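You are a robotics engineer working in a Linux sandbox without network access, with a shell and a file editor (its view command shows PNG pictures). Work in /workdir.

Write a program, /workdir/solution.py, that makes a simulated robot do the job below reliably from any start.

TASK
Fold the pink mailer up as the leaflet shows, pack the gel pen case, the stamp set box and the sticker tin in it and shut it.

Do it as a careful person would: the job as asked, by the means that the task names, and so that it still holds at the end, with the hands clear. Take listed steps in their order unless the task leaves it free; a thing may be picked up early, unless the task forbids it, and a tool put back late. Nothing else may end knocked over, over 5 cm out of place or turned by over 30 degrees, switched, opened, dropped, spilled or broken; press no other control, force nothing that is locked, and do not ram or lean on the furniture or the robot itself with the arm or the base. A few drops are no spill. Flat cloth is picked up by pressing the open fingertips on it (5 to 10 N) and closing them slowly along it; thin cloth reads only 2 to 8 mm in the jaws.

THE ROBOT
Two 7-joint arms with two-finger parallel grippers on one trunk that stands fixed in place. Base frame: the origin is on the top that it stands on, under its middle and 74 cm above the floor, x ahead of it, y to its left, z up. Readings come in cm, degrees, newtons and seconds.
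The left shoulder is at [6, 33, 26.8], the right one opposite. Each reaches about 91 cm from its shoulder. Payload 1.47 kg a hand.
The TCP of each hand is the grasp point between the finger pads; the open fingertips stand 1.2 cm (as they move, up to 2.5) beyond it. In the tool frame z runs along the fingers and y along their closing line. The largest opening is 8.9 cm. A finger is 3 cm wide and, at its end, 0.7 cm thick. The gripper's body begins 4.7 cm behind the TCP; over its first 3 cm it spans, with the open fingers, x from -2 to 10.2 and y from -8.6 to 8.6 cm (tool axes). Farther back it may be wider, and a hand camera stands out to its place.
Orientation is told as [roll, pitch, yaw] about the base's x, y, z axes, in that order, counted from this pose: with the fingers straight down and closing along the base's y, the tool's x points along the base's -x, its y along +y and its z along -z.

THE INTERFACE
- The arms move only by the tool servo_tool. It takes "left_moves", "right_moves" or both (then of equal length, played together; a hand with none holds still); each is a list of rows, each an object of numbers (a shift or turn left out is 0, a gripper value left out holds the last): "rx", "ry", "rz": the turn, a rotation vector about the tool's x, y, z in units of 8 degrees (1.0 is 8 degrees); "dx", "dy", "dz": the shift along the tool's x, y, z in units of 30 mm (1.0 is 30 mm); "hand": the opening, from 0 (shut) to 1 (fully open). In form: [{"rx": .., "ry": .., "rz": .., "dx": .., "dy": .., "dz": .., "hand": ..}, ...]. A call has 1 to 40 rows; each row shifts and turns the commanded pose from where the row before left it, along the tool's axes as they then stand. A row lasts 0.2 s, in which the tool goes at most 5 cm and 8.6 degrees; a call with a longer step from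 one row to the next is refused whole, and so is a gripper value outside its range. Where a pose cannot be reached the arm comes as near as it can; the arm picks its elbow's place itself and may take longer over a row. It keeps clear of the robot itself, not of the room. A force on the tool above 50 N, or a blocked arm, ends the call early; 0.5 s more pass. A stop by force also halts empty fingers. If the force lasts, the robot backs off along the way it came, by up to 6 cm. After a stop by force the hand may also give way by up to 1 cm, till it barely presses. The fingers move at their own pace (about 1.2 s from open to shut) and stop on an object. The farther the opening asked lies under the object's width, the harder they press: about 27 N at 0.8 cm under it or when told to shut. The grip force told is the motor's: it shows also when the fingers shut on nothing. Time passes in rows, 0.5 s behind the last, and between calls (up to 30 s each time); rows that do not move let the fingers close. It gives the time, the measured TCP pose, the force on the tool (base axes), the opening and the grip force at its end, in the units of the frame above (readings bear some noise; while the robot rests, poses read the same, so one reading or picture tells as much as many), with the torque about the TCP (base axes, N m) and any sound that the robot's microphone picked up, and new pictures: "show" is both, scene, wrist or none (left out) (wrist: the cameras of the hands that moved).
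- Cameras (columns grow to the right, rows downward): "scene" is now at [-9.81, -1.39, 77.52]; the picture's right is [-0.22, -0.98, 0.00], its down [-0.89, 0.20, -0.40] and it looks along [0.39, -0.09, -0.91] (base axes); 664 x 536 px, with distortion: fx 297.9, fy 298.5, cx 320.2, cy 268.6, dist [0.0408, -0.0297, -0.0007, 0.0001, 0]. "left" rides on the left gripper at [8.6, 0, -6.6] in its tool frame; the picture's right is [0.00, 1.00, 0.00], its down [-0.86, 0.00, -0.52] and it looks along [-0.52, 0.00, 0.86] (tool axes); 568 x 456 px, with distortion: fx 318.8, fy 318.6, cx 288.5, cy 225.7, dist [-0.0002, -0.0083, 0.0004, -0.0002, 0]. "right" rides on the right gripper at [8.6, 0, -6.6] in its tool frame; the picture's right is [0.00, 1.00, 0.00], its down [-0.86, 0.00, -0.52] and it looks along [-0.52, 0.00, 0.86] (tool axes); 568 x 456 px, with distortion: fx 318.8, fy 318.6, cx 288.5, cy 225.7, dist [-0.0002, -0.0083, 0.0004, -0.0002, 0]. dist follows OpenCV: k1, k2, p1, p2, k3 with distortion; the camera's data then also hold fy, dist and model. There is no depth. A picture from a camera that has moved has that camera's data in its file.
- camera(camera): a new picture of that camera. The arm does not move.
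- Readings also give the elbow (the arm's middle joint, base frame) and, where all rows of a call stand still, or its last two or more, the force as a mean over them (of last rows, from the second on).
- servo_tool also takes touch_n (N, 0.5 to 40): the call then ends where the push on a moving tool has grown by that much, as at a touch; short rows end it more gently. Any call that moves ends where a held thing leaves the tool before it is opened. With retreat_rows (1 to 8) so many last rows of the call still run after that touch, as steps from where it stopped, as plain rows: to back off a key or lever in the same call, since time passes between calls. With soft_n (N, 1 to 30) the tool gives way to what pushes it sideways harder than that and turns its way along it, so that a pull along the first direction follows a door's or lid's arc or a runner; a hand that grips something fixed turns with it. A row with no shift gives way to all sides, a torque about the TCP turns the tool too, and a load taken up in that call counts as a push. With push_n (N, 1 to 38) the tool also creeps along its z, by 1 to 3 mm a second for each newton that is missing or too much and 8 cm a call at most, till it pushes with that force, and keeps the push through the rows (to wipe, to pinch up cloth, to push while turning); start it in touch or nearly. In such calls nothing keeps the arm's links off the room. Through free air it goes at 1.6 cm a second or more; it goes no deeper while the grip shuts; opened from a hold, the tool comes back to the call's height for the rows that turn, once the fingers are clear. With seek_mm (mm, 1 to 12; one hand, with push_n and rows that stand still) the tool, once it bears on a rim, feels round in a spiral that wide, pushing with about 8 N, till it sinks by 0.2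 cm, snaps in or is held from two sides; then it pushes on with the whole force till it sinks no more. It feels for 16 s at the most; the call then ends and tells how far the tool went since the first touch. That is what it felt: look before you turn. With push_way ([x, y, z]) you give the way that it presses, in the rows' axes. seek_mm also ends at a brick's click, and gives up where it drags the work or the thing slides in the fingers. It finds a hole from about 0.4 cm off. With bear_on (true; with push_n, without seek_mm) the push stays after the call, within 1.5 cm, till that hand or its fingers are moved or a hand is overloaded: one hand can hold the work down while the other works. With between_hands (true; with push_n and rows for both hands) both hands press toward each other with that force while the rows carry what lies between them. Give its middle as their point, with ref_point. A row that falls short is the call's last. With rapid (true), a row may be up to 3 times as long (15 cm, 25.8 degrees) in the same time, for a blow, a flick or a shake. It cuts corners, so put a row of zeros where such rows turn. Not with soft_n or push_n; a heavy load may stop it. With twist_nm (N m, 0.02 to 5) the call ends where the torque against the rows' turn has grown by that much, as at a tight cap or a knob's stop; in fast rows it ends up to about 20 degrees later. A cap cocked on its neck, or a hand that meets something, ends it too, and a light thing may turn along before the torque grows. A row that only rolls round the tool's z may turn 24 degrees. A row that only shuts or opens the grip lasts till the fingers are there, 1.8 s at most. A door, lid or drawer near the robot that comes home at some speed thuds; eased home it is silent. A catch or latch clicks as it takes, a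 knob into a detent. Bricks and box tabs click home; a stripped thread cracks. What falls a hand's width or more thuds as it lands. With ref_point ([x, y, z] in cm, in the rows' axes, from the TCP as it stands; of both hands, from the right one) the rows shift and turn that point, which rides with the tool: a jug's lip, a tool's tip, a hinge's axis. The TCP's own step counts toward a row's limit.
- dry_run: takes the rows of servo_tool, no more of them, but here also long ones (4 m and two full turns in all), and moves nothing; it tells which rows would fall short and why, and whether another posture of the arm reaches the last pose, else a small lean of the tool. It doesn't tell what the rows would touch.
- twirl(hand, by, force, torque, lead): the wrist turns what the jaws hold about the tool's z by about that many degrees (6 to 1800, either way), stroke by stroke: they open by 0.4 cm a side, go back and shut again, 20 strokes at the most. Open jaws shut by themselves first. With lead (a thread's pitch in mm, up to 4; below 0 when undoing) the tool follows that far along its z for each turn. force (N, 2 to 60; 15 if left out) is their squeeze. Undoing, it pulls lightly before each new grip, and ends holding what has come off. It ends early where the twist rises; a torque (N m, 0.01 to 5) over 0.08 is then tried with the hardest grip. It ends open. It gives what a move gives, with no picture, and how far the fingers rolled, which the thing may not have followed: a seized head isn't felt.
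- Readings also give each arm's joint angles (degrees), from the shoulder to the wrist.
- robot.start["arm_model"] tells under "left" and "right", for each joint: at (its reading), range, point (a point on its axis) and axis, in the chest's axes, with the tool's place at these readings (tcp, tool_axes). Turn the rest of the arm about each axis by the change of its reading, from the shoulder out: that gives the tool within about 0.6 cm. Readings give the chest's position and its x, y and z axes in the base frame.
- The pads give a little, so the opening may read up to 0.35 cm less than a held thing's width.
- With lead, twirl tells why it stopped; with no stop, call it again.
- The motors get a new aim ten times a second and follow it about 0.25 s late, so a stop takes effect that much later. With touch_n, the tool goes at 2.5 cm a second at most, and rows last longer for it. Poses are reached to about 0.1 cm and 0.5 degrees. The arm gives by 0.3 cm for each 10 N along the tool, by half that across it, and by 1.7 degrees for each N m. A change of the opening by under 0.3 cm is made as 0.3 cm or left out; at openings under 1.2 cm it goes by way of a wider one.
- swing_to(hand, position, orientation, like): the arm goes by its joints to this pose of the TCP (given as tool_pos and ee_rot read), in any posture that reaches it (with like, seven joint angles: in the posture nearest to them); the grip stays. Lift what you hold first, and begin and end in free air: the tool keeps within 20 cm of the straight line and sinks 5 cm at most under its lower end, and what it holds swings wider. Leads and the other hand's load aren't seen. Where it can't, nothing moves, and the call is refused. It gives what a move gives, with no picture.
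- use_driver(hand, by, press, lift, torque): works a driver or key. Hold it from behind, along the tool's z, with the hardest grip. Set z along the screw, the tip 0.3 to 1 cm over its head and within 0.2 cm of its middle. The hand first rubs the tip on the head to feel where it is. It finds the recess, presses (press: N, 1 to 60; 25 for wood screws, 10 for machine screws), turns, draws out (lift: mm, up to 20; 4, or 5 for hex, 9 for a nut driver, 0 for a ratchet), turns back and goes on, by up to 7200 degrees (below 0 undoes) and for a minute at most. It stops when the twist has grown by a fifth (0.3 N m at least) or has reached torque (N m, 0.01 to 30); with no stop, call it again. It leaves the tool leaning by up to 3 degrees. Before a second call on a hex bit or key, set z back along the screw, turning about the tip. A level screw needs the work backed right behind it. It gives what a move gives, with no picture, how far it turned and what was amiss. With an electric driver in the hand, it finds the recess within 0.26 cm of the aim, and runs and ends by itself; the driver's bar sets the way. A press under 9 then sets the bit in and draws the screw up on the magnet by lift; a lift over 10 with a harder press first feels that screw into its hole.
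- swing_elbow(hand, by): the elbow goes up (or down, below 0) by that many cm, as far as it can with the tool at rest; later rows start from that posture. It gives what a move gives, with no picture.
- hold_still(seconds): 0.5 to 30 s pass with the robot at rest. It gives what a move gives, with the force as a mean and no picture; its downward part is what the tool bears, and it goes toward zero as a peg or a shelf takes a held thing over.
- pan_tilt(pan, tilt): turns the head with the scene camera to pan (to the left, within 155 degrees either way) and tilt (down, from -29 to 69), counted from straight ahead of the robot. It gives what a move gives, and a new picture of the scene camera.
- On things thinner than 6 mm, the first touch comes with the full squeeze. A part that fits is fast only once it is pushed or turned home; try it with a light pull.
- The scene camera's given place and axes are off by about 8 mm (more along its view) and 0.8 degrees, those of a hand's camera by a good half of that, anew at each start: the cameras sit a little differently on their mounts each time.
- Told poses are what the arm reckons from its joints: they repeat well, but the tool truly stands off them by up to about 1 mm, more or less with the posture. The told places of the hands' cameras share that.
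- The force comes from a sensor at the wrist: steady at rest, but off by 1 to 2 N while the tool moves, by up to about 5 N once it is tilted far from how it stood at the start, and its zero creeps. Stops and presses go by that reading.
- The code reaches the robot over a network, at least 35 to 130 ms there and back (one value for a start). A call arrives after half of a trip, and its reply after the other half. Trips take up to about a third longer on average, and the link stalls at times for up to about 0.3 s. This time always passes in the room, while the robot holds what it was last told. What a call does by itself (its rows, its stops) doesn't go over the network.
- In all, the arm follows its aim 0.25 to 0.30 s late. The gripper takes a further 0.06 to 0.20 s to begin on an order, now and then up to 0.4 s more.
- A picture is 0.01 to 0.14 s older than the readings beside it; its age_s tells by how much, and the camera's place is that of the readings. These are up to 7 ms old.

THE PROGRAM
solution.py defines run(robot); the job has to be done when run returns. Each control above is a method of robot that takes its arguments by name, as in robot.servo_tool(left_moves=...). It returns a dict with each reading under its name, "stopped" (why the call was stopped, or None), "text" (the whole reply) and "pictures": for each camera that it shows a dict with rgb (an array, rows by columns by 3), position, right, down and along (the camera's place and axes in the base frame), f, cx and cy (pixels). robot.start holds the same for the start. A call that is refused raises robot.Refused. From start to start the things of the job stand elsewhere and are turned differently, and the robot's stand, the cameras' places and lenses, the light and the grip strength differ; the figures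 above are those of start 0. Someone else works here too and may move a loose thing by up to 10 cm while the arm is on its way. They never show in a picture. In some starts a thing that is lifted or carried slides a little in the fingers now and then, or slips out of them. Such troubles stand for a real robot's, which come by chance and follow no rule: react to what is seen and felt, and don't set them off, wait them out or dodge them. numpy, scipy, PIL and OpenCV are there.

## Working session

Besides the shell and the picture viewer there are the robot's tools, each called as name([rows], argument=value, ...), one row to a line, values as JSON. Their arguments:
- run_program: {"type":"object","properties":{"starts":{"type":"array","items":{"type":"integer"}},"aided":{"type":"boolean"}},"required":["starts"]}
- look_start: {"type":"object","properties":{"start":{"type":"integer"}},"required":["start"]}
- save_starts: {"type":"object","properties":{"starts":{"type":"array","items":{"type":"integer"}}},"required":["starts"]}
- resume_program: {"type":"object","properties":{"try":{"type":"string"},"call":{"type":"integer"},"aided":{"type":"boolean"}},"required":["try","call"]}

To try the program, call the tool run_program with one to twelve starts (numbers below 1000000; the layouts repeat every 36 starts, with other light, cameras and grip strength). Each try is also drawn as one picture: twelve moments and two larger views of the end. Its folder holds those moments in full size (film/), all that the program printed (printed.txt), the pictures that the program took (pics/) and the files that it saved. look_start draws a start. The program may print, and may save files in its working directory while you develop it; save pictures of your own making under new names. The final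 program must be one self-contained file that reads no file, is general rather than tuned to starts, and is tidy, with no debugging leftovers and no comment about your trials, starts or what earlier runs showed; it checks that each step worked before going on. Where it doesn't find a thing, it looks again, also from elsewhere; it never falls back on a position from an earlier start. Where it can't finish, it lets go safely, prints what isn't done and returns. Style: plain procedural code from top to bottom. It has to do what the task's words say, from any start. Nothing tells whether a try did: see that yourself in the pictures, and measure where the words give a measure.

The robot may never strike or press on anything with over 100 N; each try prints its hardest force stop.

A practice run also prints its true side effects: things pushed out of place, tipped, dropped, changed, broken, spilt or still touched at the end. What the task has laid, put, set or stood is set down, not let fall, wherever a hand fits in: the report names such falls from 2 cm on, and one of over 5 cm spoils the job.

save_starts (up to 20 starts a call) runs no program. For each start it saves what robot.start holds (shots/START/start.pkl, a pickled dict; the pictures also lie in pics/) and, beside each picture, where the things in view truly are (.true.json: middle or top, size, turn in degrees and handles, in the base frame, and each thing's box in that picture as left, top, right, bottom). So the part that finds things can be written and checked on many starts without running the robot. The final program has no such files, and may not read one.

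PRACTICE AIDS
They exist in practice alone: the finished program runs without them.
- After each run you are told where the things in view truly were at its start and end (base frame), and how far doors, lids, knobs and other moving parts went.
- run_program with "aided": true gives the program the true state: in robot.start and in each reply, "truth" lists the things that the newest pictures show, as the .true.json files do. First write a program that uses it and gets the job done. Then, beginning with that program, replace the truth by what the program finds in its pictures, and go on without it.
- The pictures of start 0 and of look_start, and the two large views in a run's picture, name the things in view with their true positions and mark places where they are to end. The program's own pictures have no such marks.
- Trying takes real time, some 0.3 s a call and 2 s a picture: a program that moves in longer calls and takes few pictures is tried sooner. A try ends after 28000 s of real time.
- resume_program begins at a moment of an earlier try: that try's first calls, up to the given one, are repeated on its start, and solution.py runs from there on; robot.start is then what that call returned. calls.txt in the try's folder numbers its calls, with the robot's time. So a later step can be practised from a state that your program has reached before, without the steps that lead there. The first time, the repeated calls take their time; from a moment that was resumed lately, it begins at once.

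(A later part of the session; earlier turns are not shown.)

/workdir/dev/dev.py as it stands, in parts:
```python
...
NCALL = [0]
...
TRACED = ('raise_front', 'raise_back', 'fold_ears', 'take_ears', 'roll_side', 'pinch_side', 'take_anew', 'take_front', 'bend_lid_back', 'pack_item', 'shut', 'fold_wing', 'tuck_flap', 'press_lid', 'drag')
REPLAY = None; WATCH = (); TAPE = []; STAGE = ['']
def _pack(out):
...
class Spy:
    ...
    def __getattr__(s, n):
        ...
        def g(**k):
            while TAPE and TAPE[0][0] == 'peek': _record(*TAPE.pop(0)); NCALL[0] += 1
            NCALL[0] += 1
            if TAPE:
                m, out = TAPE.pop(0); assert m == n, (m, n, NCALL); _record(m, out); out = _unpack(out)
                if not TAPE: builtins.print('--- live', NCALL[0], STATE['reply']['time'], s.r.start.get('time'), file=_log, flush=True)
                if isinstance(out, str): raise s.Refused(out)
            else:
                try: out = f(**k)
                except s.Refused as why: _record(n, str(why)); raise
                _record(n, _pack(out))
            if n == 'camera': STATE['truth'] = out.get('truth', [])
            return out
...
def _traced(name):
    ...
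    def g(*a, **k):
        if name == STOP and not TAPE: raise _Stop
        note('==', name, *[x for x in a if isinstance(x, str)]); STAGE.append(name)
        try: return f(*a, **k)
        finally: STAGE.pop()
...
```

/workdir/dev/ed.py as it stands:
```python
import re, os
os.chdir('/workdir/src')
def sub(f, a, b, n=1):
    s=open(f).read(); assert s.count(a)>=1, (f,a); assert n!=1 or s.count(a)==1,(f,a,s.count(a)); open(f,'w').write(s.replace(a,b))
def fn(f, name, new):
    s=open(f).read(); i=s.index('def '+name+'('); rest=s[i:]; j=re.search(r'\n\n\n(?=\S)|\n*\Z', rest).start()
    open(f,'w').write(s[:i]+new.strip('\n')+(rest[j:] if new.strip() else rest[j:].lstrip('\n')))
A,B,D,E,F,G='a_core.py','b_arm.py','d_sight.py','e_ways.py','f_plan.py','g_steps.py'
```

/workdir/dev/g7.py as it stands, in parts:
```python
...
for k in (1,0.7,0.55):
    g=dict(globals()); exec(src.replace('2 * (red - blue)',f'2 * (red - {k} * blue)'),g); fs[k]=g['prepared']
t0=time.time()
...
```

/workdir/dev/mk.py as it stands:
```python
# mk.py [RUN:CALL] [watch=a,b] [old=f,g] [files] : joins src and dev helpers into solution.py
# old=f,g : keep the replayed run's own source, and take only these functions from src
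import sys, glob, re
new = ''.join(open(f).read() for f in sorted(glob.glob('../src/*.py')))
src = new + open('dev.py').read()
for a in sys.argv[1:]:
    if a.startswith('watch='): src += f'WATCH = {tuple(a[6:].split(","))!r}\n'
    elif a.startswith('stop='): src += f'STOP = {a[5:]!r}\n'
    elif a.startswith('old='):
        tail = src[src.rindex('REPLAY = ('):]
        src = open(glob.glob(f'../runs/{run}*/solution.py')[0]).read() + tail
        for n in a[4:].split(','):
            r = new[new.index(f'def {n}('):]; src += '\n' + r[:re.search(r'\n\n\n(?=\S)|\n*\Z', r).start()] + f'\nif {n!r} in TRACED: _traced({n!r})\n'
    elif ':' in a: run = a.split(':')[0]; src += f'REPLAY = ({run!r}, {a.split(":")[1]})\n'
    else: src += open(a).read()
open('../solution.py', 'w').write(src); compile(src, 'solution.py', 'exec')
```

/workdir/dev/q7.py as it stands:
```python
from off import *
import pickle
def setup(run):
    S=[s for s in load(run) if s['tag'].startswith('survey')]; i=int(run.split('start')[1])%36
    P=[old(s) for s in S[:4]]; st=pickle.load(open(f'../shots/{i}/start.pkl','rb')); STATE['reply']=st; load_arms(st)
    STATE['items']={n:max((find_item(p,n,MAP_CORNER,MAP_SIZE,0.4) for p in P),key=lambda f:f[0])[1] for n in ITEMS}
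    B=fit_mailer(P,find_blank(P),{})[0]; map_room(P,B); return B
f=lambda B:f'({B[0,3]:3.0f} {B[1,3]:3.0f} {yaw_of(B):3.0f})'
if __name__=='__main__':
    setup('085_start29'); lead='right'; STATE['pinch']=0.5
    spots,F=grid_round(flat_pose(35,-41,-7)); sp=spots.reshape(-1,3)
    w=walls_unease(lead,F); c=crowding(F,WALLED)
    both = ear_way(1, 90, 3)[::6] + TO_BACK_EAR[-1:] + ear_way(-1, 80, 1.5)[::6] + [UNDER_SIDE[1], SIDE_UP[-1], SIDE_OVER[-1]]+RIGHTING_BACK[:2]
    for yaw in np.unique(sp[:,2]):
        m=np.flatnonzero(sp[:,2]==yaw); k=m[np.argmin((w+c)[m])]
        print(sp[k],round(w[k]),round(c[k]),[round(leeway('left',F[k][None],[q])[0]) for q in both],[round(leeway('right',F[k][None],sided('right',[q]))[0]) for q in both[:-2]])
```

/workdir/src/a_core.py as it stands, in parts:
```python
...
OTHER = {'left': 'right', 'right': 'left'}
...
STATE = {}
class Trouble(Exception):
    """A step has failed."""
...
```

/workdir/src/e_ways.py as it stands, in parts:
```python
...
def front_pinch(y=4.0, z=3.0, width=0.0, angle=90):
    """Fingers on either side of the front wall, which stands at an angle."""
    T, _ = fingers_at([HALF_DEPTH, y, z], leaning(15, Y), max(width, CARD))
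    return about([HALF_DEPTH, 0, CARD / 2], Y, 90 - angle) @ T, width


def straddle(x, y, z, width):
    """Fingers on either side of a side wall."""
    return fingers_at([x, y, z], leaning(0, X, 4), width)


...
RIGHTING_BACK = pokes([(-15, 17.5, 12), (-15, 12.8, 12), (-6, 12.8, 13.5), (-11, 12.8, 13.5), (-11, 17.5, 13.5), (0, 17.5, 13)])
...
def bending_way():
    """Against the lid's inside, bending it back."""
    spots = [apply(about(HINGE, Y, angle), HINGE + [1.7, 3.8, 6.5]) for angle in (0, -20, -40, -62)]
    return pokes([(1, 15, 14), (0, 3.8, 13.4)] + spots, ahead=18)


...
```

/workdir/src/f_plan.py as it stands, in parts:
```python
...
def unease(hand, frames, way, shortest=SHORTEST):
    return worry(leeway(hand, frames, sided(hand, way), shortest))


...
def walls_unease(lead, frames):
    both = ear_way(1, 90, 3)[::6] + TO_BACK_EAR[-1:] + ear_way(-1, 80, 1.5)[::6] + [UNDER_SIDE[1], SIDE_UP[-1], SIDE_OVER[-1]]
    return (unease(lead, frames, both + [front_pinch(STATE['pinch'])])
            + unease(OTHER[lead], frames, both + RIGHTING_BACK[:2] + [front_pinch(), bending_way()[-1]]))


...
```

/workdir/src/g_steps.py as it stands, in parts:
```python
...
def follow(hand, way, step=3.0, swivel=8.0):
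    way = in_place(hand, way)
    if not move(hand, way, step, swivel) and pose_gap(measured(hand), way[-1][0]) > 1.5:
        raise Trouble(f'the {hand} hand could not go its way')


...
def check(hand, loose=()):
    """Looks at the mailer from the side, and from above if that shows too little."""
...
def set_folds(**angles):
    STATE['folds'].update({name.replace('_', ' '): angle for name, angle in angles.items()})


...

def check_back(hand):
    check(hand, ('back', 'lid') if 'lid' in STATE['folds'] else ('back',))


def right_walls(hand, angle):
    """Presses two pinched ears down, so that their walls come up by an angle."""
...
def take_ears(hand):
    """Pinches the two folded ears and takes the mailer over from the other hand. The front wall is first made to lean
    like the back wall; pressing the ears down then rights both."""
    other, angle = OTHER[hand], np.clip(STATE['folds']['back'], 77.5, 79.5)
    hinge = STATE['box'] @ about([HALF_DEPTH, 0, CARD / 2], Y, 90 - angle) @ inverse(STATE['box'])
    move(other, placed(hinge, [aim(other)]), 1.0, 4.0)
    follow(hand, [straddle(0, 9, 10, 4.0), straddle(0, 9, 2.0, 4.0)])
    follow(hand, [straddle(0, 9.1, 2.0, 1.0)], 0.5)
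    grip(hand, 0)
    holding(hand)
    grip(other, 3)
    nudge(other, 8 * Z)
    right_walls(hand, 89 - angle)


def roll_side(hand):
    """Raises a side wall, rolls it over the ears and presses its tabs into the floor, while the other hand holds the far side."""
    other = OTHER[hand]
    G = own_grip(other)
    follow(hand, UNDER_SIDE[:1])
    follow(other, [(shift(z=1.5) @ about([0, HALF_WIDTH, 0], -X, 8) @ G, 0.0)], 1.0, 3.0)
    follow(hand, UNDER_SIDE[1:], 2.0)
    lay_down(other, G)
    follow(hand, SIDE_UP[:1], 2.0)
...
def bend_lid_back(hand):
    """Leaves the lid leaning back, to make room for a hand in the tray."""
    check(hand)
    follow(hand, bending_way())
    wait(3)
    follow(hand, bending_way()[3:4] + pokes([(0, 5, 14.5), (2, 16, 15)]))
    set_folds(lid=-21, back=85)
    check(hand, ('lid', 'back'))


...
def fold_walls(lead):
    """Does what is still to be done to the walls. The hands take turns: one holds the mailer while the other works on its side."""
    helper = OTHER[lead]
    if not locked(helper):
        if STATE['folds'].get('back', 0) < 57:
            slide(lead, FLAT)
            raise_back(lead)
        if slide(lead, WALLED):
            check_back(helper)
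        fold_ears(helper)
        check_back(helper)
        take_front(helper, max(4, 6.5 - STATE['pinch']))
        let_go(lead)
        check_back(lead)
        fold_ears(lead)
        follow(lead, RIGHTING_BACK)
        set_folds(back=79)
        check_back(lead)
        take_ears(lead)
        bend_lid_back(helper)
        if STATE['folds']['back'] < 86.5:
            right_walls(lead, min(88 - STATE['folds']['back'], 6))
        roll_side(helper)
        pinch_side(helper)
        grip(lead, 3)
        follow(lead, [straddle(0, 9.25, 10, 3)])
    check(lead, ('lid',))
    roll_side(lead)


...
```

```bash
cd /workdir/dev; cat > /tmp/e.py <<'E'
exec(open('/workdir/dev/ed.py').read())
sub(D,'2 * (red - blue)','2 * (red - 0.7 * blue)')
sub(G,'''    check(hand)
    follow(hand, bending_way())''','''    check_back(hand)
    follow(hand, bending_way())''')
sub(G,'''    set_folds(lid=-21, back=85)
    check(hand, ('lid', 'back'))''','''    set_folds(lid=-21, back=85)''')
sub(G,'''        if STATE['folds']['back'] < 86.5:
            right_walls(lead, min(88 - STATE['folds']['back'], 6))
''','''        keep_upright(lead)
''')
sub(G,'''    follow(hand, [straddle(0, 9, 10, 4.0), straddle(0, 9, 2.0, 4.0)])
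    follow(hand, [straddle(0, 9.1, 2.0, 1.0)], 0.5)''','''    # On their way the fingertips lay the floor flat, should it have tilted in the other hand.
    follow(hand, [straddle(0, 9, z, 4.0) for z in (10, 1.6, 0.45, 0.45, 2.1)])
    follow(hand, [straddle(0, 9.1, 2.1, 1.0)], 0.5)''')
sub(G,'''def roll_side(hand):''','''def keep_upright(hand):
    """Sees to it that the walls stand upright, pressing the ears that this hand holds."""
    for _ in range(4):
        check_back(OTHER[hand])
        if STATE['folds']['back'] > 86:
            return
        right_walls(hand, min(89 - STATE['folds']['back'], 6))
    raise Trouble('the walls do not come upright')


def roll_side(hand):''')
sub(F,'''    return (unease(lead, frames, both + [front_pinch(STATE['pinch'])])
            + unease(OTHER[lead], frames, both + RIGHTING_BACK[:2] + [front_pinch(), bending_way()[-1]]))''','''    return (unease(lead, frames, both + RIGHTING_BACK[:2] + [front_pinch(STATE['pinch'])])
            + unease(OTHER[lead], frames, both + [front_pinch(), bending_way()[-1]]))''')
E
python3 /tmp/e.py; cat q12.py; echo; cat q13.py; echo; cat q9.py
```

```text
from q0 import *
import off
o=''
for i in range(36):
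    B=setup(i); STATE['box']=B
    c=min(starting_unease(h,B[None])[0] for h in HANDS)
    if c>3:
        hand,spot=max(((hand,spot) for hand in HANDS for spot in ON_FLOOR),key=lambda c:dragging_leeway(*c)); p=plan_drag(hand,spot)
        print(i,f(B),round(c),hand,int(spot is not ON_FLOOR[0]),f(p[-1]) if p else '',STATE['planned'])

from q0 import *
import off
V={'OVER':OVERLOOK,'LOOK':LOOKOUT,'H1':pokes([(12,18,28)],15),'H2':pokes([(8,6,36)],0),'FRONT':[pad(13.4,4,13,3)],'F2':[pad(16,10,22,10)],'F3':[fingers_at([16,8,20],leaning(15,-Y))], 'L2':pokes([(16,14,22)],20)}
print(list(V))
for i in range(36):
    B=setup(i); STATE['box']=B
    r={h:[leeway(h,np.eye(4)[None],[eased(h,in_place(h,w)[0])])[0] for w in V.values()] for h in HANDS}
    if min(min(r[h][:2]) for h in HANDS)<0.5: print(i,f(B),*[h[0]+' '.join('%3.0f'%v for v in r[h]) for h in HANDS],sep=' | ')

from q7 import *
for run in sys.argv[1:]:
    B=setup(run); lead='right' if B[1,3]<0 else 'left'; out=run+f(B)
    for lying,fn in ((FLAT,lambda F:tipping_unease(lead,F).min(0)),(WALLED,lambda F:walls_unease(lead,F)),(FORMED,lambda F:closing_unease(lead,F))):
        STATE['box']=B; t=time.time(); path=plan_slide(lead,lying); B=path[-1] if path else B
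        out+=f" | {f(B) if path else '     stay    '} p{STATE['planned'][0]:4.1f} u{fn(B[None])[0]:3.0f} c{crowding(B[None],lying)[0]:3.0f} {time.time()-t:.0f}s"
    print(out,flush=True)
```

```bash
cd /workdir/dev; cat q0.py; echo; cat q11.py
```

```text
from off import *
import pickle, lay
def setup(i):
    st=pickle.load(open(f'../shots/{i}/start.pkl','rb')); STATE['reply']=st; load_arms(st); STATE['mount']['scene']=np.zeros(6)
    p=prepared(dict(st['pictures']['scene'],hand='scene',balls=np.vstack([robot_balls(h)*[1,1,1,1.25] for h in HANDS]+[[[-7,0,z,6] for z in range(0,60,4)]])))
    T=lay.things(i); m=T['pink mailer']; B=flat_pose(*m['centre'][:2],m['yaw']%180-90)
    STATE['items']={n:flat_pose(*T[n]['centre'][:2],T[n]['yaw'],BOARD) for n in ITEMS}
    map_room([p],B)
    # truth for the board, caddy
    cells=plane(MAP_CORNER,MAP_SIZE,1.0,0.0); S=STATE['items']['stamp set box']; q=apply(inverse(S),cells); mask=(abs(q[...,0])<8.3)&(abs(q[...,1])<13.3)
    STATE['room']['low']=ndimage.distance_transform_edt(~mask)-ndimage.distance_transform_edt(mask)
    mask=np.zeros_like(mask); mask[0,0]=1
    for n in ('caddy','burnisher'):
        if n in T: q=apply(inverse(flat_pose(*T[n]['centre'][:2],T[n]['yaw'])),cells); mask|=(abs(q[...,0])<T[n]['size'][0]/2+.5)&(abs(q[...,1])<T[n]['size'][1]/2+.5)
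    STATE['room']['tall']=ndimage.distance_transform_edt(~mask)-ndimage.distance_transform_edt(mask)
    return B
f=lambda B:f'({B[0,3]:3.0f} {B[1,3]:3.0f} {yaw_of(B):3.0f})'
if __name__=='__main__':
  for i in map(int,sys.argv[1:]):
    B=setup(i); t=time.time(); lead='right' if B[1,3]<0 else 'left'
    out=f'{i:2d} {f(B)} lift '+' '.join(f'{h[0]}{lifting_unease(h,B[None]).min():.0f}/{lifting_unease(h,B[None]).argmin()}' for h in (lead,OTHER[lead]))
    for lying,fn in ((FLAT,lambda F:tipping_unease(lead,F).min(0)),(WALLED,lambda F:walls_unease(lead,F)),(FORMED,lambda F:closing_unease(lead,F))):
        STATE['box']=B; path=plan_slide(lead,lying); B=path[-1] if path else B
        out+=f" | {f(B) if path else '     stay    '} p{STATE['planned'][0]:4.1f} u{fn(B[None])[0]:3.0f} c{crowding(B[None],lying)[0]:3.0f}"
    print(out,f'{time.time()-t:.0f}s',flush=True)

from q7 import *
STATE['box']=B=setup('094_start11')
for h in HANDS: print(h,[round(dragging_leeway(h,s),1) for s in ON_FLOOR])
path=plan_drag('left',ON_FLOOR[1]); print([f(b) for b in path],STATE['planned']); B=path[-1]; lead='right'
print([starting_unease(h,B[None]) for h in HANDS])
for lying,fn in ((FLAT,lambda F:tipping_unease(lead,F).min(0)),(WALLED,lambda F:walls_unease(lead,F)),(FORMED,lambda F:closing_unease(lead,F))):
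    STATE['box']=B; path=plan_slide(lead,lying); B=path[-1] if path else B
    print(f"{f(B) if path else '     stay    '} p{STATE['planned'][0]:4.1f} u{fn(B[None])[0]:3.0f} c{crowding(B[None],lying)[0]:3.0f}", [f(b) for b in path])
```

```bash
cd /workdir/dev; sed -i 's/if name == STOP and not TAPE/if name in (STOP or "").split(",") and not TAPE/' dev.py; python3 mk.py stop=pack_item,take_anew; (nohup python3 q0.py $(seq 0 35) > /tmp/q0.txt 2>&1 &)
```

```text
(no output)
```

run_program(starts=[439,438], aided=true)

```text
start 439: the program ran to its end; ended at 330 s after 185 calls; force stops 0; side effects: none; picture: runs/108_start439/film.png
truly, at the start (base frame, cm): pink mailer middle [37.1, -55.3, 0.2], turned 104.0 degrees; gel pen case middle [19.3, -21.3, 1.4], turned 163.0 degrees; pink mailer inside top [36.7, -55.4, 0.3], turned 104.0 degrees; stamp set box middle [21.7, -13.1, 1.5], turned 163.0 degrees; sticker tin middle [24.1, -5.0, 1.4], turned 163.0 degrees; pink mailer front wall middle [45.9, -53.1, 0.2], turned to 0.0 degrees (shut 90.0, open 0.0); pink mailer right outer wall middle [34.0, -42.7, 0.2], turned to -0.0 degrees (shut 90.0, open 0.0); pink mailer right front ear middle [43.0, -41.7, 0.2], turned to -0.0 degrees (shut 90.0, open 0.0); pink mailer right wall top middle [33.1, -39.1, 0.2], turned to 0.0 degrees (shut 90.0, open 0.0); pink mailer back wall middle [28.2, -57.5, 0.2], turned to -0.0 degrees (shut 90.0, open 0.0); pink mailer right back ear middle [25.6, -46.0, 0.2], turned to 0.0 degrees (shut 90.0, open 0.0); order board middle [21.7, -13.1, 0.3], turned 163.0 degrees; pink mailer right inner wall middle [32.2, -35.6, 0.2], turned to 0.0 degrees (shut 90.0, open 0.0); burnisher middle [41.5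, 19.0, 1.2], turned 94.0 degrees; pink mailer left front ear middle [48.6, -64.6, 0.2], turned to -0.0 degrees (shut 90.0, open 0.0); pink mailer left outer wall middle [40.2, -67.8, 0.2], turned to -0.0 degrees (shut 90.0, open 0.0)
truly, at the end (base frame, cm): pink mailer middle [43.7, -29.0, 0.2], turned 88.0 degrees; gel pen case middle [19.3, -21.3, 1.4], turned 163.0 degrees; pink mailer inside top [43.3, -29.0, 0.3], turned 88.0 degrees; stamp set box middle [21.7, -13.1, 1.5], turned 163.0 degrees; sticker tin middle [24.1, -5.0, 1.4], turned 163.0 degrees; pink mailer right wall top middle [44.1, -19.7, 6.9], turned to 79.4 degrees (shut 90.0, open 0.0); pink mailer right lid wing middle [36.4, -17.7, 12.1], turned to 0.8 degrees (shut 90.0, open 0.0); pink mailer right inner wall middle [44.1, -20.1, 3.7], turned to 99.9 degrees (shut 90.0, open 0.0); pink mailer right outer wall middle [44.1, -19.4, 3.5], turned to 89.7 degrees (shut 90.0, open 0.0); pink mailer right front ear middle [47.3, -19.9, 3.4], turned to 89.5 degrees (shut 90.0, open 0.0); pink mailer right back ear middle [40.8, -19.6, 3.4], turned to 89.5 degrees (shut 90.0, open 0.0); pink mailer lid middle [35.9, -28.6, 12.1], turned to -18.9 degrees (shut 90.0, open 0.0); pink mailer front wall middle [49.5, -29.2, 3.5], turned to 89.0 degrees (shut 90.0, open 0.0); pink mailer back wall middle [37.9, -28.7, 3.5], turned to 88.9 degrees (shut 90.0, open 0.0); pink mailer tuck flap middle [33.0, -28.5, 20.2], turned to -0.0 degrees (shut 90.0, open 0.0); pink mailer left wall top middle [43.3, -38.2, 6.8], turned to 94.9 degrees (shut 90.0, open 0.0)
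truly, parts that move: pink mailer front wall turns from 90 (shut) to 0 (open) degrees: 0 at the start, -44.1 to 89.8 on the way, 89 at the end; pink mailer right outer wall turns from 90 (shut) to 0 (open) degrees: -0 at the start, -1.6 to 90.5 on the way, 89.7 at the end; pink mailer right front ear turns from 90 (shut) to 0 (open) degrees: -0 at the start, -0 to 165.8 on the way, 89.5 at the end; pink mailer right wall top turns from 90 (shut) to 0 (open) degrees: 0 at the start, 0 to 80.2 on the way, 79.4 at the end; pink mailer back wall turns from 90 (shut) to 0 (open) degrees: -0 at the start, -0.2 to 137.3 on the way, 88.9 at the end; pink mailer right back ear turns from 90 (shut) to 0 (open) degrees: 0 at the start, 0 to 159.7 on the way, 89.5 at the end; pink mailer right inner wall turns from 90 (shut) to 0 (open) degrees: 0 at the start, 0 to 109.4 on the way, 99.9 at the end; pink mailer left front ear turns from 90 (shut) to 0 (open) degrees: -0 at the start, -0 to 165.6 on the way, 89.5 at the end
dev stop

start 438: the program ran to its end; ended at 372 s after 205 calls; force stops 0; side effects: none; picture: runs/108_start438/film.png
truly, at the start (base frame, cm): pink mailer middle [20.2, 9.0, 0.2], turned 130.0 degrees; gel pen case middle [14.5, 64.4, 1.4], turned 11.0 degrees; pink mailer inside top [19.9, 8.7, 0.3], turned 130.0 degrees; stamp set box middle [16.1, 56.1, 1.5], turned 11.0 degrees; sticker tin middle [17.8, 47.7, 1.4], turned 11.0 degrees; pink mailer left front ear middle [34.7, 5.8, 0.2], turned to -0.0 degrees (shut 90.0, open 0.0); pink mailer left inner wall middle [33.3, -6.5, 0.2], turned to 0.0 degrees (shut 90.0, open 0.0); pink mailer left wall top middle [31.0, -3.7, 0.2], turned to 0.0 degrees (shut 90.0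, open 0.0); pink mailer left outer wall middle [28.6, -0.9, 0.2], turned to -0.0 degrees (shut 90.0, open 0.0); pink mailer front wall middle [27.2, 14.9, 0.2], turned to 0.0 degrees (shut 90.0, open 0.0); pink mailer left back ear middle [21.0, -5.8, 0.2], turned to 0.0 degrees (shut 90.0, open 0.0); order board middle [16.1, 56.1, 0.3], turned 11.0 degrees; caddy middle [16.5, 93.0, 1.8], turned 90.0 degrees; pink mailer back wall middle [13.3, 3.1, 0.2], turned to -0.0 degrees (shut 90.0, open 0.0); pink mailer right front ear middle [19.5, 23.8, 0.2], turned to -0.0 degrees (shut 90.0, open 0.0); burnisher middle [31.5, 89.0, 1.2], turned 94.0 degrees
truly, at the end (base frame, cm): pink mailer middle [33.1, 24.2, 0.2], turned 87.0 degrees; gel pen case middle [14.5, 64.4, 1.4], turned 11.0 degrees; pink mailer inside top [32.7, 24.2, 0.3], turned 87.0 degrees; stamp set box middle [16.1, 56.1, 1.5], turned 11.0 degrees; sticker tin middle [17.8, 47.7, 1.4], turned 11.0 degrees; pink mailer left wall top middle [32.6, 14.9, 6.9], turned to 87.3 degrees (shut 90.0, open 0.0); pink mailer left lid wing middle [25.1, 13.7, 12.2], turned to 1.1 degrees (shut 90.0, open 0.0); pink mailer left inner wall middle [32.6, 15.3, 3.6], turned to 92.1 degrees (shut 90.0, open 0.0); pink mailer left outer wall middle [32.5, 14.6, 3.5], turned to 89.6 degrees (shut 90.0, open 0.0); pink mailer left front ear middle [35.7, 14.7, 3.4], turned to 89.6 degrees (shut 90.0, open 0.0); pink mailer lid middle [25.7, 24.6, 12.2], turned to -19.0 degrees (shut 90.0, open 0.0); pink mailer front wall middle [38.8, 23.8, 3.5], turned to 90.1 degrees (shut 90.0, open 0.0); pink mailer back wall middle [27.4, 24.5, 3.5], turned to 90.8 degrees (shut 90.0, open 0.0); pink mailer tuck flap middle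 [23.0, 24.7, 20.3], turned to 0.0 degrees (shut 90.0, open 0.0); pink mailer right lid wing middle [26.4, 35.5, 12.2], turned to 1.3 degrees (shut 90.0, open 0.0); pink mailer right wall top middle [33.6, 33.4, 6.9], turned to 84.9 degrees (shut 90.0, open 0.0)
truly, parts that move: pink mailer left front ear turns from 90 (shut) to 0 (open) degrees: -0 at the start, -0 to 166 on the way, 89.6 at the end; pink mailer left inner wall turns from 90 (shut) to 0 (open) degrees: 0 at the start, 0 to 100.8 on the way, 92.1 at the end; pink mailer left wall top turns from 90 (shut) to 0 (open) degrees: 0 at the start, 0 to 88 on the way, 87.3 at the end; pink mailer left outer wall turns from 90 (shut) to 0 (open) degrees: -0 at the start, -1.7 to 90.5 on the way, 89.6 at the end; pink mailer front wall turns from 90 (shut) to 0 (open) degrees: 0 at the start, -41.9 to 92.4 on the way, 90.1 at the end; pink mailer left back ear turns from 90 (shut) to 0 (open) degrees: 0 at the start, 0 to 159 on the way, 89.5 at the end; pink mailer back wall turns from 90 (shut) to 0 (open) degrees: -0 at the start, -0.1 to 136.9 on the way, 90.8 at the end; pink mailer right front ear turns from 90 (shut) to 0 (open) degrees: -0 at the start, -0 to 165.2 on the way, 89.5 at the end
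dev stop
```

```bash
cd /workdir/runs; for s in 439 438; do echo "## $s"; sed -n '/== fold_ears/,$p' 108_start$s/log.txt | grep -v 'sticks\|== take_f' | cut -c1-130; done; cat /tmp/q0.txt
```

```text
## 439
[139s c74] == fold_ears left
[158s c81] look l ok 0.87 moved(-0.1 0.2 -1) back=74 | true (-0.3 -0.3 z0.2 y-0 t0) back=74
[174s c90] untwist right [ 23.   6. -56. 111.  27.  80. -38.] [-32.   4.   0.  86.  22. 102. -26.]
[179s c94] look r ok 0.90 moved(0.2 -0.1 -0) back=73 | true (-0.2 -0.2 z0.2 y0 t0) back=74
[179s c94] == fold_ears right
[202s c102] look r ok 0.90 moved(-0.0 0.0 0) back=78 | true (-0.1 -0.2 z0.2 y-0 t0) back=78
[202s c102] == take_ears right
[220s c117]   pressed 11 11 0.02 1.28
[221s c118] == bend_lid_back left
[224s c120] look l ok 0.94 moved(-0.1 0.5 1) back=88 | true (-0.2 -0.2 z0.2 y0 t0) back=85
[236s c125] look l ok 0.94 moved(-0.2 0.2 1) back=87 lid=-24 | true (-0.3 -0.5 z0.2 y-0 t0) back=84 lid=-19
[236s c125] == roll_side left
[244s c131]   side share 0.7
[252s c134] side left width 0.94 clicks 0
[266s c146]   clicks 2
[266s c146] == pinch_side left
[277s c155] look r ok 0.91 moved(0.6 0.1 -1) lid=-21 | true (-0.3 -0.1 z0.2 y1 t0) li=100 lt=80 lid=-19 rfe=86 rbe=86
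[277s c155] == roll_side right
[285s c161]   side share 0.56
[294s c164] side right width 2.27 clicks 0
[314s c170] side right width 0.91 clicks 0
[326s c181]   clicks 2
[328s c183] look r ok 0.94 moved(-0.0 0.0 0) lid=-20 | true (-0.2 -0.1 z0.2 y1 t0) li=100 lt=80 lid=-19 ri=85 rt=95
## 438
[172s c82] == fold_ears right
[192s c89] look r ok 0.99 moved(-0.0 -0.1 0) back=70 | true (-0.3 0.1 z0.2 y1 t0) back=72
[208s c98] untwist left [ 71. -82. -64. 127. -44.  96.  25.] [-29. -15.  -1. 105.  21. 103. -31.]
[214s c102] look l ok 0.94 moved(0.2 0.2 0) back=71 | true (-0.2 0.0 z0.2 y-1 t0) back=72
[214s c102] == fold_ears left
[239s c110] look l ok 0.83 moved(-0.1 0.1 0) back=80 | true (-0.2 -0.0 z0.3 y-1 t1) back=79
[239s c110] == take_ears left
[258s c124]   pressed 10 9 0.04 1.12
[258s c125] == bend_lid_back right
[262s c127] look r ok 0.96 moved(0.1 -0.2 -0) back=88 | true (-0.1 0.1 z0.2 y0 t0) back=85
[274s c132] look r ok 0.93 moved(-0.2 -0.1 -1) back=83 lid=-21 | true (-0.2 0.1 z0.2 y0 t0) back=83 lid=-19
[289s c149]   pressed 6 28 0.39 0.39
[292s c152] look r ok 0.90 moved(0.1 -0.0 0) back=92 lid=-20 | true (-0.2 0.1 z0.2 y0 t0) back=92 lid=-19
[292s c152] == roll_side right
[300s c158]   side share 0.58
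[310s c161] grip stopped stopped in row 1 (right hand): the held thing left the tool; the commanded pose is now the measured one
[312s c162] side right width 0.94 clicks 2
[324s c173]   clicks 2
[324s c173] == pinch_side right
[337s c182] look l ok 0.95 moved(0.3 0.1 0) lid=-20 | true (-0.2 -0.1 z0.2 y-0 t0) lid=-19
[337s c182] == roll_side left
[346s c188]   side share 0.62
[356s c191] side left width 0.94 clicks 0
[368s c201]   clicks 2
[369s c203] look l ok 0.93 moved(0.1 -0.1 -0) lid=-17 | true (-0.2 -0.1 z0.2 y0 t0) lid=-19 li=94 lt=85
 0 ( 29 -28  35) lift r5/13 l47/0 | ( 44 -26   5) p 1.3 u  0 c  0 |      stay     p 0.0 u  0 c  0 |      stay     p 0.0 u  0 c  1 13s
 1 ( 34 -19  -6) lift r0/0 l2/10 | ( 40 -19  -0) p 0.4 u  0 c  0 |      stay     p 0.0 u  0 c  0 |      stay     p 0.0 u  0 c  0 15s
 2 ( 30 -11  35) lift r0/0 l37/0 | ( 40 -14  -1) p 1.0 u  0 c  0 |      stay     p 0.0 u  0 c  0 |      stay     p 0.0 u  0 c  0 16s
 3 ( 68 -44  16) lift r440/12 l2058/6 | ( 65 -45   4) p32.0 u 11 c  1 | ( 60 -17   4) p 4.5 u 13 c 24 | ( 36 -48   4) p13.9 u  2 c  0 14s
 4 ( 26 -30   4) lift r0/1 l3/16 | ( 41 -20  -2) p 1.3 u  0 c  0 | ( 38 -26  -2) p 0.6 u  0 c  0 |      stay     p 0.0 u  2 c  1 14s
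 5 ( 30 -32  23) lift r3/13 l37/0 | ( 44 -31   5) p 1.2 u  0 c  0 |      stay     p 0.0 u  0 c  0 |      stay     p 0.0 u  0 c  1 13s
 6 ( 20   9  40) lift l6/3 r38/5 | ( 38  15  -2) p 1.6 u  0 c  0 | ( 34  26  -8) p 2.0 u  1 c  0 | ( 34  24  -2) p 0.1 u  2 c  0 14s
 7 ( 37 -55  14) lift r3/13 l1193/6 | ( 49 -42   2) p 1.3 u  0 c  0 | ( 45 -28  -4) p 1.9 u  0 c  0 |      stay     p 0.0 u  0 c  1 11s
 8 ( 29 -22 -17) lift r0/0 l121/13 | ( 41 -22  -5) p 0.9 u  0 c  0 |      stay     p 0.0 u  0 c  0 |      stay     p 0.0 u  0 c  0 10s
 9 ( 40 -24   7) lift r0/0 l34/6 | ( 43 -21   1) p 0.3 u  0 c  0 |      stay     p 0.0 u  0 c  2 | ( 40 -21   1) p 0.2 u  0 c  0 10s
10 ( 25 -18 -34) lift r1/3 l156/17 | ( 40 -18   2) p 1.2 u  0 c  0 | ( 38 -20   2) p 0.3 u  0 c  0 |      stay     p 0.0 u  1 c  2 10s
11 ( 18 -16 -45) lift r189/3 l73/8 | ( 28  -4  15) p 6.2 u  9 c  1 | ( 30  27  -9) p 2.5 u  0 c  0 |      stay     p 0.0 u  1 c  0 10s
12 ( 26 -23 -34) lift r0/0 l446/13 | ( 39 -17   2) p 1.3 u  0 c  0 | ( 36 -23   2) p 0.5 u  0 c  0 |      stay     p 0.0 u  1 c  0 13s
13 ( 20 -22  -2) lift r0/0 l93/13 | ( 38 -15  -2) p 1.5 u  1 c  2 | ( 33 -25   4) p 2.7 u  0 c  0 |      stay     p 0.0 u  2 c  1 12s
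14 ( 38  20  21) lift l0/0 r120/7 | ( 41  20   3) p 0.4 u  0 c  0 |      stay     p 0.0 u  0 c  0 |      stay     p 0.0 u  0 c  0 13s
15 ( 24 -19 -14) lift r0/0 l238/13 | ( 40 -19  -2) p 1.2 u  0 c  0 | ( 37 -19  -2) p 0.2 u  0 c  0 |      stay     p 0.0 u  0 c  0 13s
16 ( 28 -55  -8) lift r2/4 l1388/6 | ( 46 -43   4) p 1.6 u  1 c  0 | ( 43 -28  -8) p 1.4 u  1 c  1 | ( 40 -46  10) p 1.4 u  1 c  0 13s
17 ( 34 -48 -35) lift r0/0 l1556/0 | ( 46 -31   1) p 1.6 u  0 c  0 | ( 38 -37  13) p 1.1 u  1 c  1 |      stay     p 0.0 u  1 c  0 13s
18 ( 31 -28  -1) lift r0/0 l39/7 | ( 45 -28  -1) p 0.9 u  0 c  0 |      stay     p 0.0 u  0 c  0 |      stay     p 0.0 u  0 c  1 13s
19 ( 44 -57  -3) lift r26/12 l2003/6 | ( 48 -51   3) p 0.6 u  1 c  0 | ( 50 -25  -9) p 1.8 u  6 c  0 | ( 53  -7   3) p 1.5 u 10 c  2 13s
20 ( 30 -26  22) lift r0/1 l8/0 | ( 41 -20  -2) p 1.0 u  0 c  0 |      stay     p 0.0 u  0 c  0 |      stay     p 0.0 u 14 c  0 13s
21 ( 26 -21 -28) lift r0/0 l356/13 | ( 38 -14   2) p 1.3 u  0 c  2 | ( 32 -23   8) p 3.4 u  0 c  0 | ( 32 -30   2) p 0.5 u 48 c  0 13s
22 ( 24 -16  31) lift r0/1 l47/1 | ( 40 -17   1) p 1.4 u  0 c  0 |      stay     p 0.0 u  0 c  1 | ( 39 -20   1) p 0.2 u  4 c  0 13s
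23 ( 23 -31  32) lift r76/13 l30/0 | ( 41 -22  -4) p 1.6 u  0 c  0 | ( 38 -24   2) p 0.4 u  0 c  0 |      stay     p 0.0 u  0 c  1 13s
24 ( 28 -29  31) lift r5/13 l30/0 | ( 45 -29   1) p 1.3 u  0 c  0 |      stay     p 0.0 u  0 c  2 | ( 42 -29   1) p 0.2 u  0 c  0 13s
25 ( 31 -20   4) lift r0/0 l1/4 | ( 40 -20  -2) p 0.6 u  0 c  0 | ( 37 -20  -2) p 0.2 u  0 c  0 |      stay     p 0.0 u  0 c  0 13s
26 ( 28 -27  39) lift r7/13 l18/0 | ( 41 -21  -3) p 1.3 u  0 c  0 | ( 40 -21   3) p 0.1 u  0 c  0 |      stay     p 0.0 u  2 c  1 13s
27 ( 33 -27  -8) lift r0/0 l114/1 | ( 41 -20  -2) p 0.7 u  0 c  0 | ( 38 -20  -2) p 0.2 u  0 c  0 |      stay     p 0.0 u  2 c  0 13s
28 ( 36 -36  37) lift r8/7 l43/6 | ( 45 -32   1) p 1.4 u  0 c  0 | ( 44 -32   1) p 0.1 u  2 c  0 | ( 42 -32   1) p 0.1 u  0 c  0 14s
29 ( 28 -53 -14) lift r1/4 l1352/6 | ( 46 -41  -8) p 1.6 u  0 c  0 | ( 32 -40   4) p 2.8 u  4 c 16 |      stay     p 0.0 u  0 c  0 14s
30 ( 35 -51 -31) lift r1/5 l1819/0 | ( 43 -36  17) p 1.5 u  2 c  0 | ( 41 -32  -1) p 0.5 u  0 c  0 |      stay     p 0.0 u  3 c  0 14s
31 ( 34 -25 -30) lift r0/0 l435/10 | ( 42 -22  -6) p 0.7 u  0 c  0 |      stay     p 0.0 u  0 c  0 |      stay     p 0.0 u  0 c  0 14s
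32 ( 40 -24  -1) lift r0/0 l121/1 | ( 44 -24  -1) p 0.3 u  0 c  0 |      stay     p 0.0 u  0 c  0 |      stay     p 0.0 u  0 c  1 14s
33 ( 25 -24 -36) lift r0/0 l478/17 | ( 42 -23  -6) p 1.3 u  0 c  0 |      stay     p 0.0 u  0 c  0 |      stay     p 0.0 u  0 c  0 13s
34 ( 30 -20 -25) lift r0/0 l316/6 | ( 40 -18  -1) p 0.9 u  0 c  0 |      stay     p 0.0 u  0 c  0 | ( 38 -18  -1) p 0.1 u  0 c  0 14s
35 ( 25 -30  15) lift r1/4 l7/1 | ( 40 -18  -3) p 1.4 u  0 c  0 | ( 37 -24   3) p 0.6 u  0 c  0 |      stay     p 0.0 u  0 c  0 14s
```

```bash
cd /workdir/dev; cat > /tmp/e.py <<'E'
exec(open('/workdir/dev/ed.py').read())
fn(G,'keep_upright','''def keep_upright(hand):
    """Rights the walls, which have given way a little, by the ears that this hand holds."""
    for _ in range(3):
        right_walls(hand, 4)
        check_back(OTHER[hand])
        if STATE['folds']['back'] > 85.5:
            return
    raise Trouble('the walls do not come upright')''')
sub(G,"set_folds(lid=-21, back=85)","set_folds(lid=-20)")
E
python3 /tmp/e.py; python3 - <<'E'
s=open('/workdir/dev/dev.py').read()
s=s.replace("            NCALL[0] += 1\n            if TAPE:","            NCALL[0] += 1\n            if not TAPE and STATE['reply'].get('time', 0) > LIMIT: raise _Stop\n            if TAPE:").replace("REPLAY = None;","LIMIT = 860; REPLAY = None;")
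open('/workdir/dev/dev.py','w').write(s)
E
python3 mk.py
```

```text
(no output)
```

run_program(starts=[447,448,450,452,453,454,456,457,458,459,460,461], aided=true)

```text
start 447: the program ran to its end; ended at 390 s after 246 calls; force stops 0; side effects: order box front is still touched; picture: runs/109_start447/film.png
truly, at the start (base frame, cm): pink mailer middle [23.7, -18.7, 0.2], turned 76.0 degrees; gel pen case middle [29.1, 40.9, 1.4], turned 3.0 degrees; pink mailer inside top [23.3, -18.6, 0.3], turned 76.0 degrees; stamp set box middle [29.5, 32.4, 1.5], turned 3.0 degrees; sticker tin middle [30.0, 23.9, 1.4], turned 3.0 degrees; order board middle [29.5, 32.4, 0.3], turned 3.0 degrees; pink mailer right front ear middle [35.2, -9.4, 0.2], turned to -0.0 degrees (shut 90.0, open 0.0); burnisher middle [36.5, 64.0, 1.2], turned 94.0 degrees; pink mailer front wall middle [32.5, -20.9, 0.2], turned to 0.0 degrees (shut 90.0, open 0.0); pink mailer right inner wall middle [28.5, 1.0, 0.2], turned to 0.0 degrees (shut 90.0, open 0.0); pink mailer right wall top middle [27.7, -2.5, 0.2], turned to 0.0 degrees (shut 90.0, open 0.0); pink mailer right outer wall middle [26.8, -6.1, 0.2], turned to -0.0 degrees (shut 90.0, open 0.0); pink mailer left front ear middle [29.5, -32.3, 0.2], turned to -0.0 degrees (shut 90.0, open 0.0)
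truly, at the end (base frame, cm): pink mailer middle [28.9, -25.6, 27.1], turned 169.0 degrees; gel pen case middle [29.1, 40.9, 1.4], turned 3.0 degrees; pink mailer inside top [28.8, -25.9, 26.7], turned 169.0 degrees; stamp set box middle [29.5, 32.4, 1.5], turned 3.0 degrees; sticker tin middle [30.0, 23.9, 1.4], turned 3.0 degrees; pink mailer front wall middle [29.2, -24.0, 35.8], turned to 20.3 degrees (shut 90.0, open 0.0); pink mailer right front ear middle [17.6, -21.6, 35.7], turned to 0.0 degrees (shut 90.0, open 0.0); pink mailer left front ear middle [40.8, -26.3, 35.7], turned to 0.0 degrees (shut 90.0, open 0.0); pink mailer right outer wall middle [16.6, -22.0, 26.7], turned to -20.6 degrees (shut 90.0, open 0.0); pink mailer right wall top middle [13.5, -20.1, 26.3], turned to -1.4 degrees (shut 90.0, open 0.0); pink mailer left outer wall middle [41.6, -28.2, 27.1], turned to -0.3 degrees (shut 90.0, open 0.0); pink mailer back wall middle [28.3, -28.5, 18.4], turned to 1.2 degrees (shut 90.0, open 0.0); pink mailer right inner wall middle [10.5, -18.1, 25.8], turned to -1.4 degrees (shut 90.0, open 0.0); pink mailer left wall top middle [45.2, -28.9, 27.1], turned to -0.1 degrees (shut 90.0, open 0.0); pink mailer right back ear middle [16.7, -26.1, 18.6], turned to -0.1 degrees (shut 90.0, open 0.0); pink mailer left back ear middle [39.9, -30.8, 18.6], turned to 0.1 degrees (shut 90.0, open 0.0)
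truly, parts that move: pink mailer right front ear turns from 90 (shut) to 0 (open) degrees: -0 at the start, -0 to -0 on the way, 0 at the end; pink mailer front wall turns from 90 (shut) to 0 (open) degrees: 0 at the start, 0 to 53.8 on the way, 20.3 at the end; pink mailer right inner wall turns from 90 (shut) to 0 (open) degrees: 0 at the start, -4.1 to 0 on the way, -1.4 at the end; pink mailer right wall top turns from 90 (shut) to 0 (open) degrees: 0 at the start, -5.1 to 0 on the way, -1.4 at the end; pink mailer right outer wall turns from 90 (shut) to 0 (open) degrees: -0 at the start, -43.2 to 0.5 on the way, -20.6 at the end; pink mailer left front ear turns from 90 (shut) to 0 (open) degrees: -0 at the start, -0 to -0 on the way, 0 at the end; pink mailer left wall top turns from 90 (shut) to 0 (open) degrees: 0 at the start, -0.1 to 0 on the way, -0.1 at the end; pink mailer left inner wall turns from 90 (shut) to 0 (open) degrees: 0 at the start, -0.1 to 0 on the way, -0.1 at the end
Not done: folding the mailer, packing it, shutting it; the mailer is not to be seen as it should be.

start 448: the program ran to its end; ended at 597 s after 310 calls; force stops 0; side effects: none; picture: runs/109_start448/film.png
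truly, at the start (base frame, cm): pink mailer middle [28.4, -55.3, 0.2], turned 82.0 degrees; gel pen case middle [26.4, -6.5, 1.4], turned -4.0 degrees; stamp set box middle [25.8, -14.9, 1.5], turned -4.0 degrees; sticker tin middle [25.1, -23.4, 1.4], turned -4.0 degrees; pink mailer right front ear middle [38.8, -44.8, 0.2], turned to -0.0 degrees (shut 90.0, open 0.0); pink mailer front wall middle [37.4, -56.5, 0.2], turned to 0.0 degrees (shut 90.0, open 0.0); pink mailer right outer wall middle [30.1, -42.4, 0.2], turned to -0.0 degrees (shut 90.0, open 0.0); pink mailer right wall top middle [30.6, -38.8, 0.2], turned to 0.0 degrees (shut 90.0, open 0.0); pink mailer right inner wall middle [31.1, -35.2, 0.2], turned to 0.0 degrees (shut 90.0, open 0.0); pink mailer left front ear middle [35.7, -68.2, 0.2], turned to -0.0 degrees (shut 90.0, open 0.0); pink mailer left outer wall middle [26.6, -68.1, 0.2], turned to -0.0 degrees (shut 90.0, open 0.0); pink mailer left wall top middle [26.2, -71.8, 0.2], turned to 0.0 degrees (shut 90.0, open 0.0); order board middle [25.8, -14.9, 0.3], turned -4.0 degrees; pink mailer left back ear middle [17.9, -65.8, 0.2], turned to 0.0 degrees (shut 90.0, open 0.0); pink mailer left inner wall middle [25.7, -75.3, 0.2], turned to 0.0 degrees (shut 90.0, open 0.0); pink mailer lid middle [10.5, -52.8, 0.2], turned to -0.0 degrees (shut 90.0, open 0.0)
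truly, at the end (base frame, cm): pink mailer middle [40.4, -47.5, 0.2], turned 98.0 degrees; stamp set box middle [41.0, -47.6, 2.8], turned 98.0 degrees; sticker tin middle [40.6, -47.5, 4.4], turned 99.0 degrees; pink mailer right wall top middle [39.1, -38.4, 6.9], turned to 86.5 degrees (shut 90.0, open 0.0); pink mailer left wall top middle [41.6, -56.7, 6.9], turned to 85.0 degrees (shut 90.0, open 0.0); pink mailer right lid wing middle [39.0, -39.4, 4.3], turned to 95.6 degrees (shut 90.0, open 0.0); pink mailer right inner wall middle [39.1, -38.7, 3.6], turned to 92.9 degrees (shut 90.0, open 0.0); pink mailer right outer wall middle [39.0, -38.0, 3.5], turned to 89.6 degrees (shut 90.0, open 0.0); pink mailer lid middle [40.1, -47.6, 6.8], turned to 91.2 degrees (shut 90.0, open 0.0); pink mailer left outer wall middle [41.7, -57.0, 3.5], turned to 89.6 degrees (shut 90.0, open 0.0); pink mailer left inner wall middle [41.6, -56.3, 3.6], turned to 94.3 degrees (shut 90.0, open 0.0); pink mailer left front ear middle [44.8, -56.3, 3.3], turned to 89.5 degrees (shut 90.0, open 0.0); pink mailer left lid wing middle [41.2, -55.6, 4.3], turned to 97.9 degrees (shut 90.0, open 0.0); pink mailer left back ear middle [38.5, -57.2, 3.4], turned to 89.5 degrees (shut 90.0, open 0.0); pink mailer tuck flap middle [45.7, -46.8, 3.7], turned to 88.4 degrees (shut 90.0, open 0.0); pink mailer front wall middle [46.0, -46.7, 3.5], turned to 90.6 degrees (shut 90.0, open 0.0)
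truly, parts that move: pink mailer right front ear turns from 90 (shut) to 0 (open) degrees: -0 at the start, -0 to 166.2 on the way, 89.5 at the end; pink mailer front wall turns from 90 (shut) to 0 (open) degrees: 0 at the start, -45.5 to 91.1 on the way, 90.6 at the end; pink mailer right outer wall turns from 90 (shut) to 0 (open) degrees: -0 at the start, -1.8 to 90.4 on the way, 89.6 at the end; pink mailer right wall top turns from 90 (shut) to 0 (open) degrees: 0 at the start, 0 to 88.3 on the way, 86.5 at the end; pink mailer right inner wall turns from 90 (shut) to 0 (open) degrees: 0 at the start, 0 to 108.7 on the way, 92.9 at the end; pink mailer left front ear turns from 90 (shut) to 0 (open) degrees: -0 at the start, -0 to 165.1 on the way, 89.5 at the end; pink mailer left outer wall turns from 90 (shut) to 0 (open) degrees: -0 at the start, -2 to 90 on the way, 89.6 at the end; pink mailer left wall top turns from 90 (shut) to 0 (open) degrees: 0 at the start, 0 to 85.7 on the way, 85 at the end
Done: the mailer is folded, packed and shut.

start 450: the program ran to its end; ended at 570 s after 323 calls; force stops 0; side effects: none; picture: runs/109_start450/film.png
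truly, at the start (base frame, cm): pink mailer middle [31.2, -28.3, 0.2], turned 89.0 degrees; gel pen case middle [14.2, 11.0, 1.4], turned 83.0 degrees; pink mailer inside top [30.8, -28.3, 0.3], turned 89.0 degrees; stamp set box middle [22.7, 10.0, 1.5], turned 83.0 degrees; sticker tin middle [31.1, 9.0, 1.4], turned 83.0 degrees; pink mailer left front ear middle [40.0, -40.3, 0.2], turned to -0.0 degrees (shut 90.0, open 0.0); pink mailer front wall middle [40.3, -28.5, 0.2], turned to 0.0 degrees (shut 90.0, open 0.0); pink mailer left outer wall middle [31.0, -41.3, 0.2], turned to -0.0 degrees (shut 90.0, open 0.0); pink mailer left wall top middle [30.9, -45.0, 0.2], turned to 0.0 degrees (shut 90.0, open 0.0); pink mailer left inner wall middle [30.8, -48.6, 0.2], turned to 0.0 degrees (shut 90.0, open 0.0); pink mailer right inner wall middle [31.7, -8.1, 0.2], turned to 0.0 degrees (shut 90.0, open 0.0); pink mailer right front ear middle [40.5, -16.7, 0.2], turned to -0.0 degrees (shut 90.0, open 0.0); pink mailer right wall top middle [31.6, -11.7, 0.2], turned to 0.0 degrees (shut 90.0, open 0.0); pink mailer back wall middle [22.1, -28.2, 0.2], turned to -0.0 degrees (shut 90.0, open 0.0); pink mailer right outer wall middle [31.5, -15.4, 0.2], turned to -0.0 degrees (shut 90.0, open 0.0); order board middle [22.7, 10.0, 0.3], turned 83.0 degrees
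truly, at the end (base frame, cm): pink mailer middle [43.3, -29.1, 0.2], turned 86.0 degrees; stamp set box middle [43.8, -29.2, 2.8], turned 86.0 degrees; sticker tin middle [43.2, -29.1, 4.4], turned 86.0 degrees; pink mailer right wall top middle [44.0, -19.8, 6.9], turned to 86.1 degrees (shut 90.0, open 0.0); pink mailer right lid wing middle [43.7, -20.9, 4.3], turned to 95.7 degrees (shut 90.0, open 0.0); pink mailer lid middle [43.1, -29.1, 6.7], turned to 91.5 degrees (shut 90.0, open 0.0); pink mailer right inner wall middle [43.9, -20.2, 3.6], turned to 93.2 degrees (shut 90.0, open 0.0); pink mailer right outer wall middle [44.0, -19.5, 3.5], turned to 89.6 degrees (shut 90.0, open 0.0); pink mailer left wall top middle [42.6, -38.3, 6.9], turned to 86.0 degrees (shut 90.0, open 0.0); pink mailer tuck flap middle [48.7, -29.5, 3.6], turned to 88.1 degrees (shut 90.0, open 0.0); pink mailer back wall middle [37.5, -28.6, 3.5], turned to 89.8 degrees (shut 90.0, open 0.0); pink mailer front wall middle [49.0, -29.5, 3.5], turned to 90.3 degrees (shut 90.0, open 0.0); pink mailer left outer wall middle [42.6, -38.6, 3.5], turned to 89.6 degrees (shut 90.0, open 0.0); pink mailer left lid wing middle [42.5, -37.1, 4.3], turned to 98.8 degrees (shut 90.0, open 0.0); pink mailer left inner wall middle [42.6, -37.9, 3.6], turned to 93.4 degrees (shut 90.0, open 0.0); pink mailer left front ear middle [45.8, -38.5, 3.4], turned to 89.5 degrees (shut 90.0, open 0.0)
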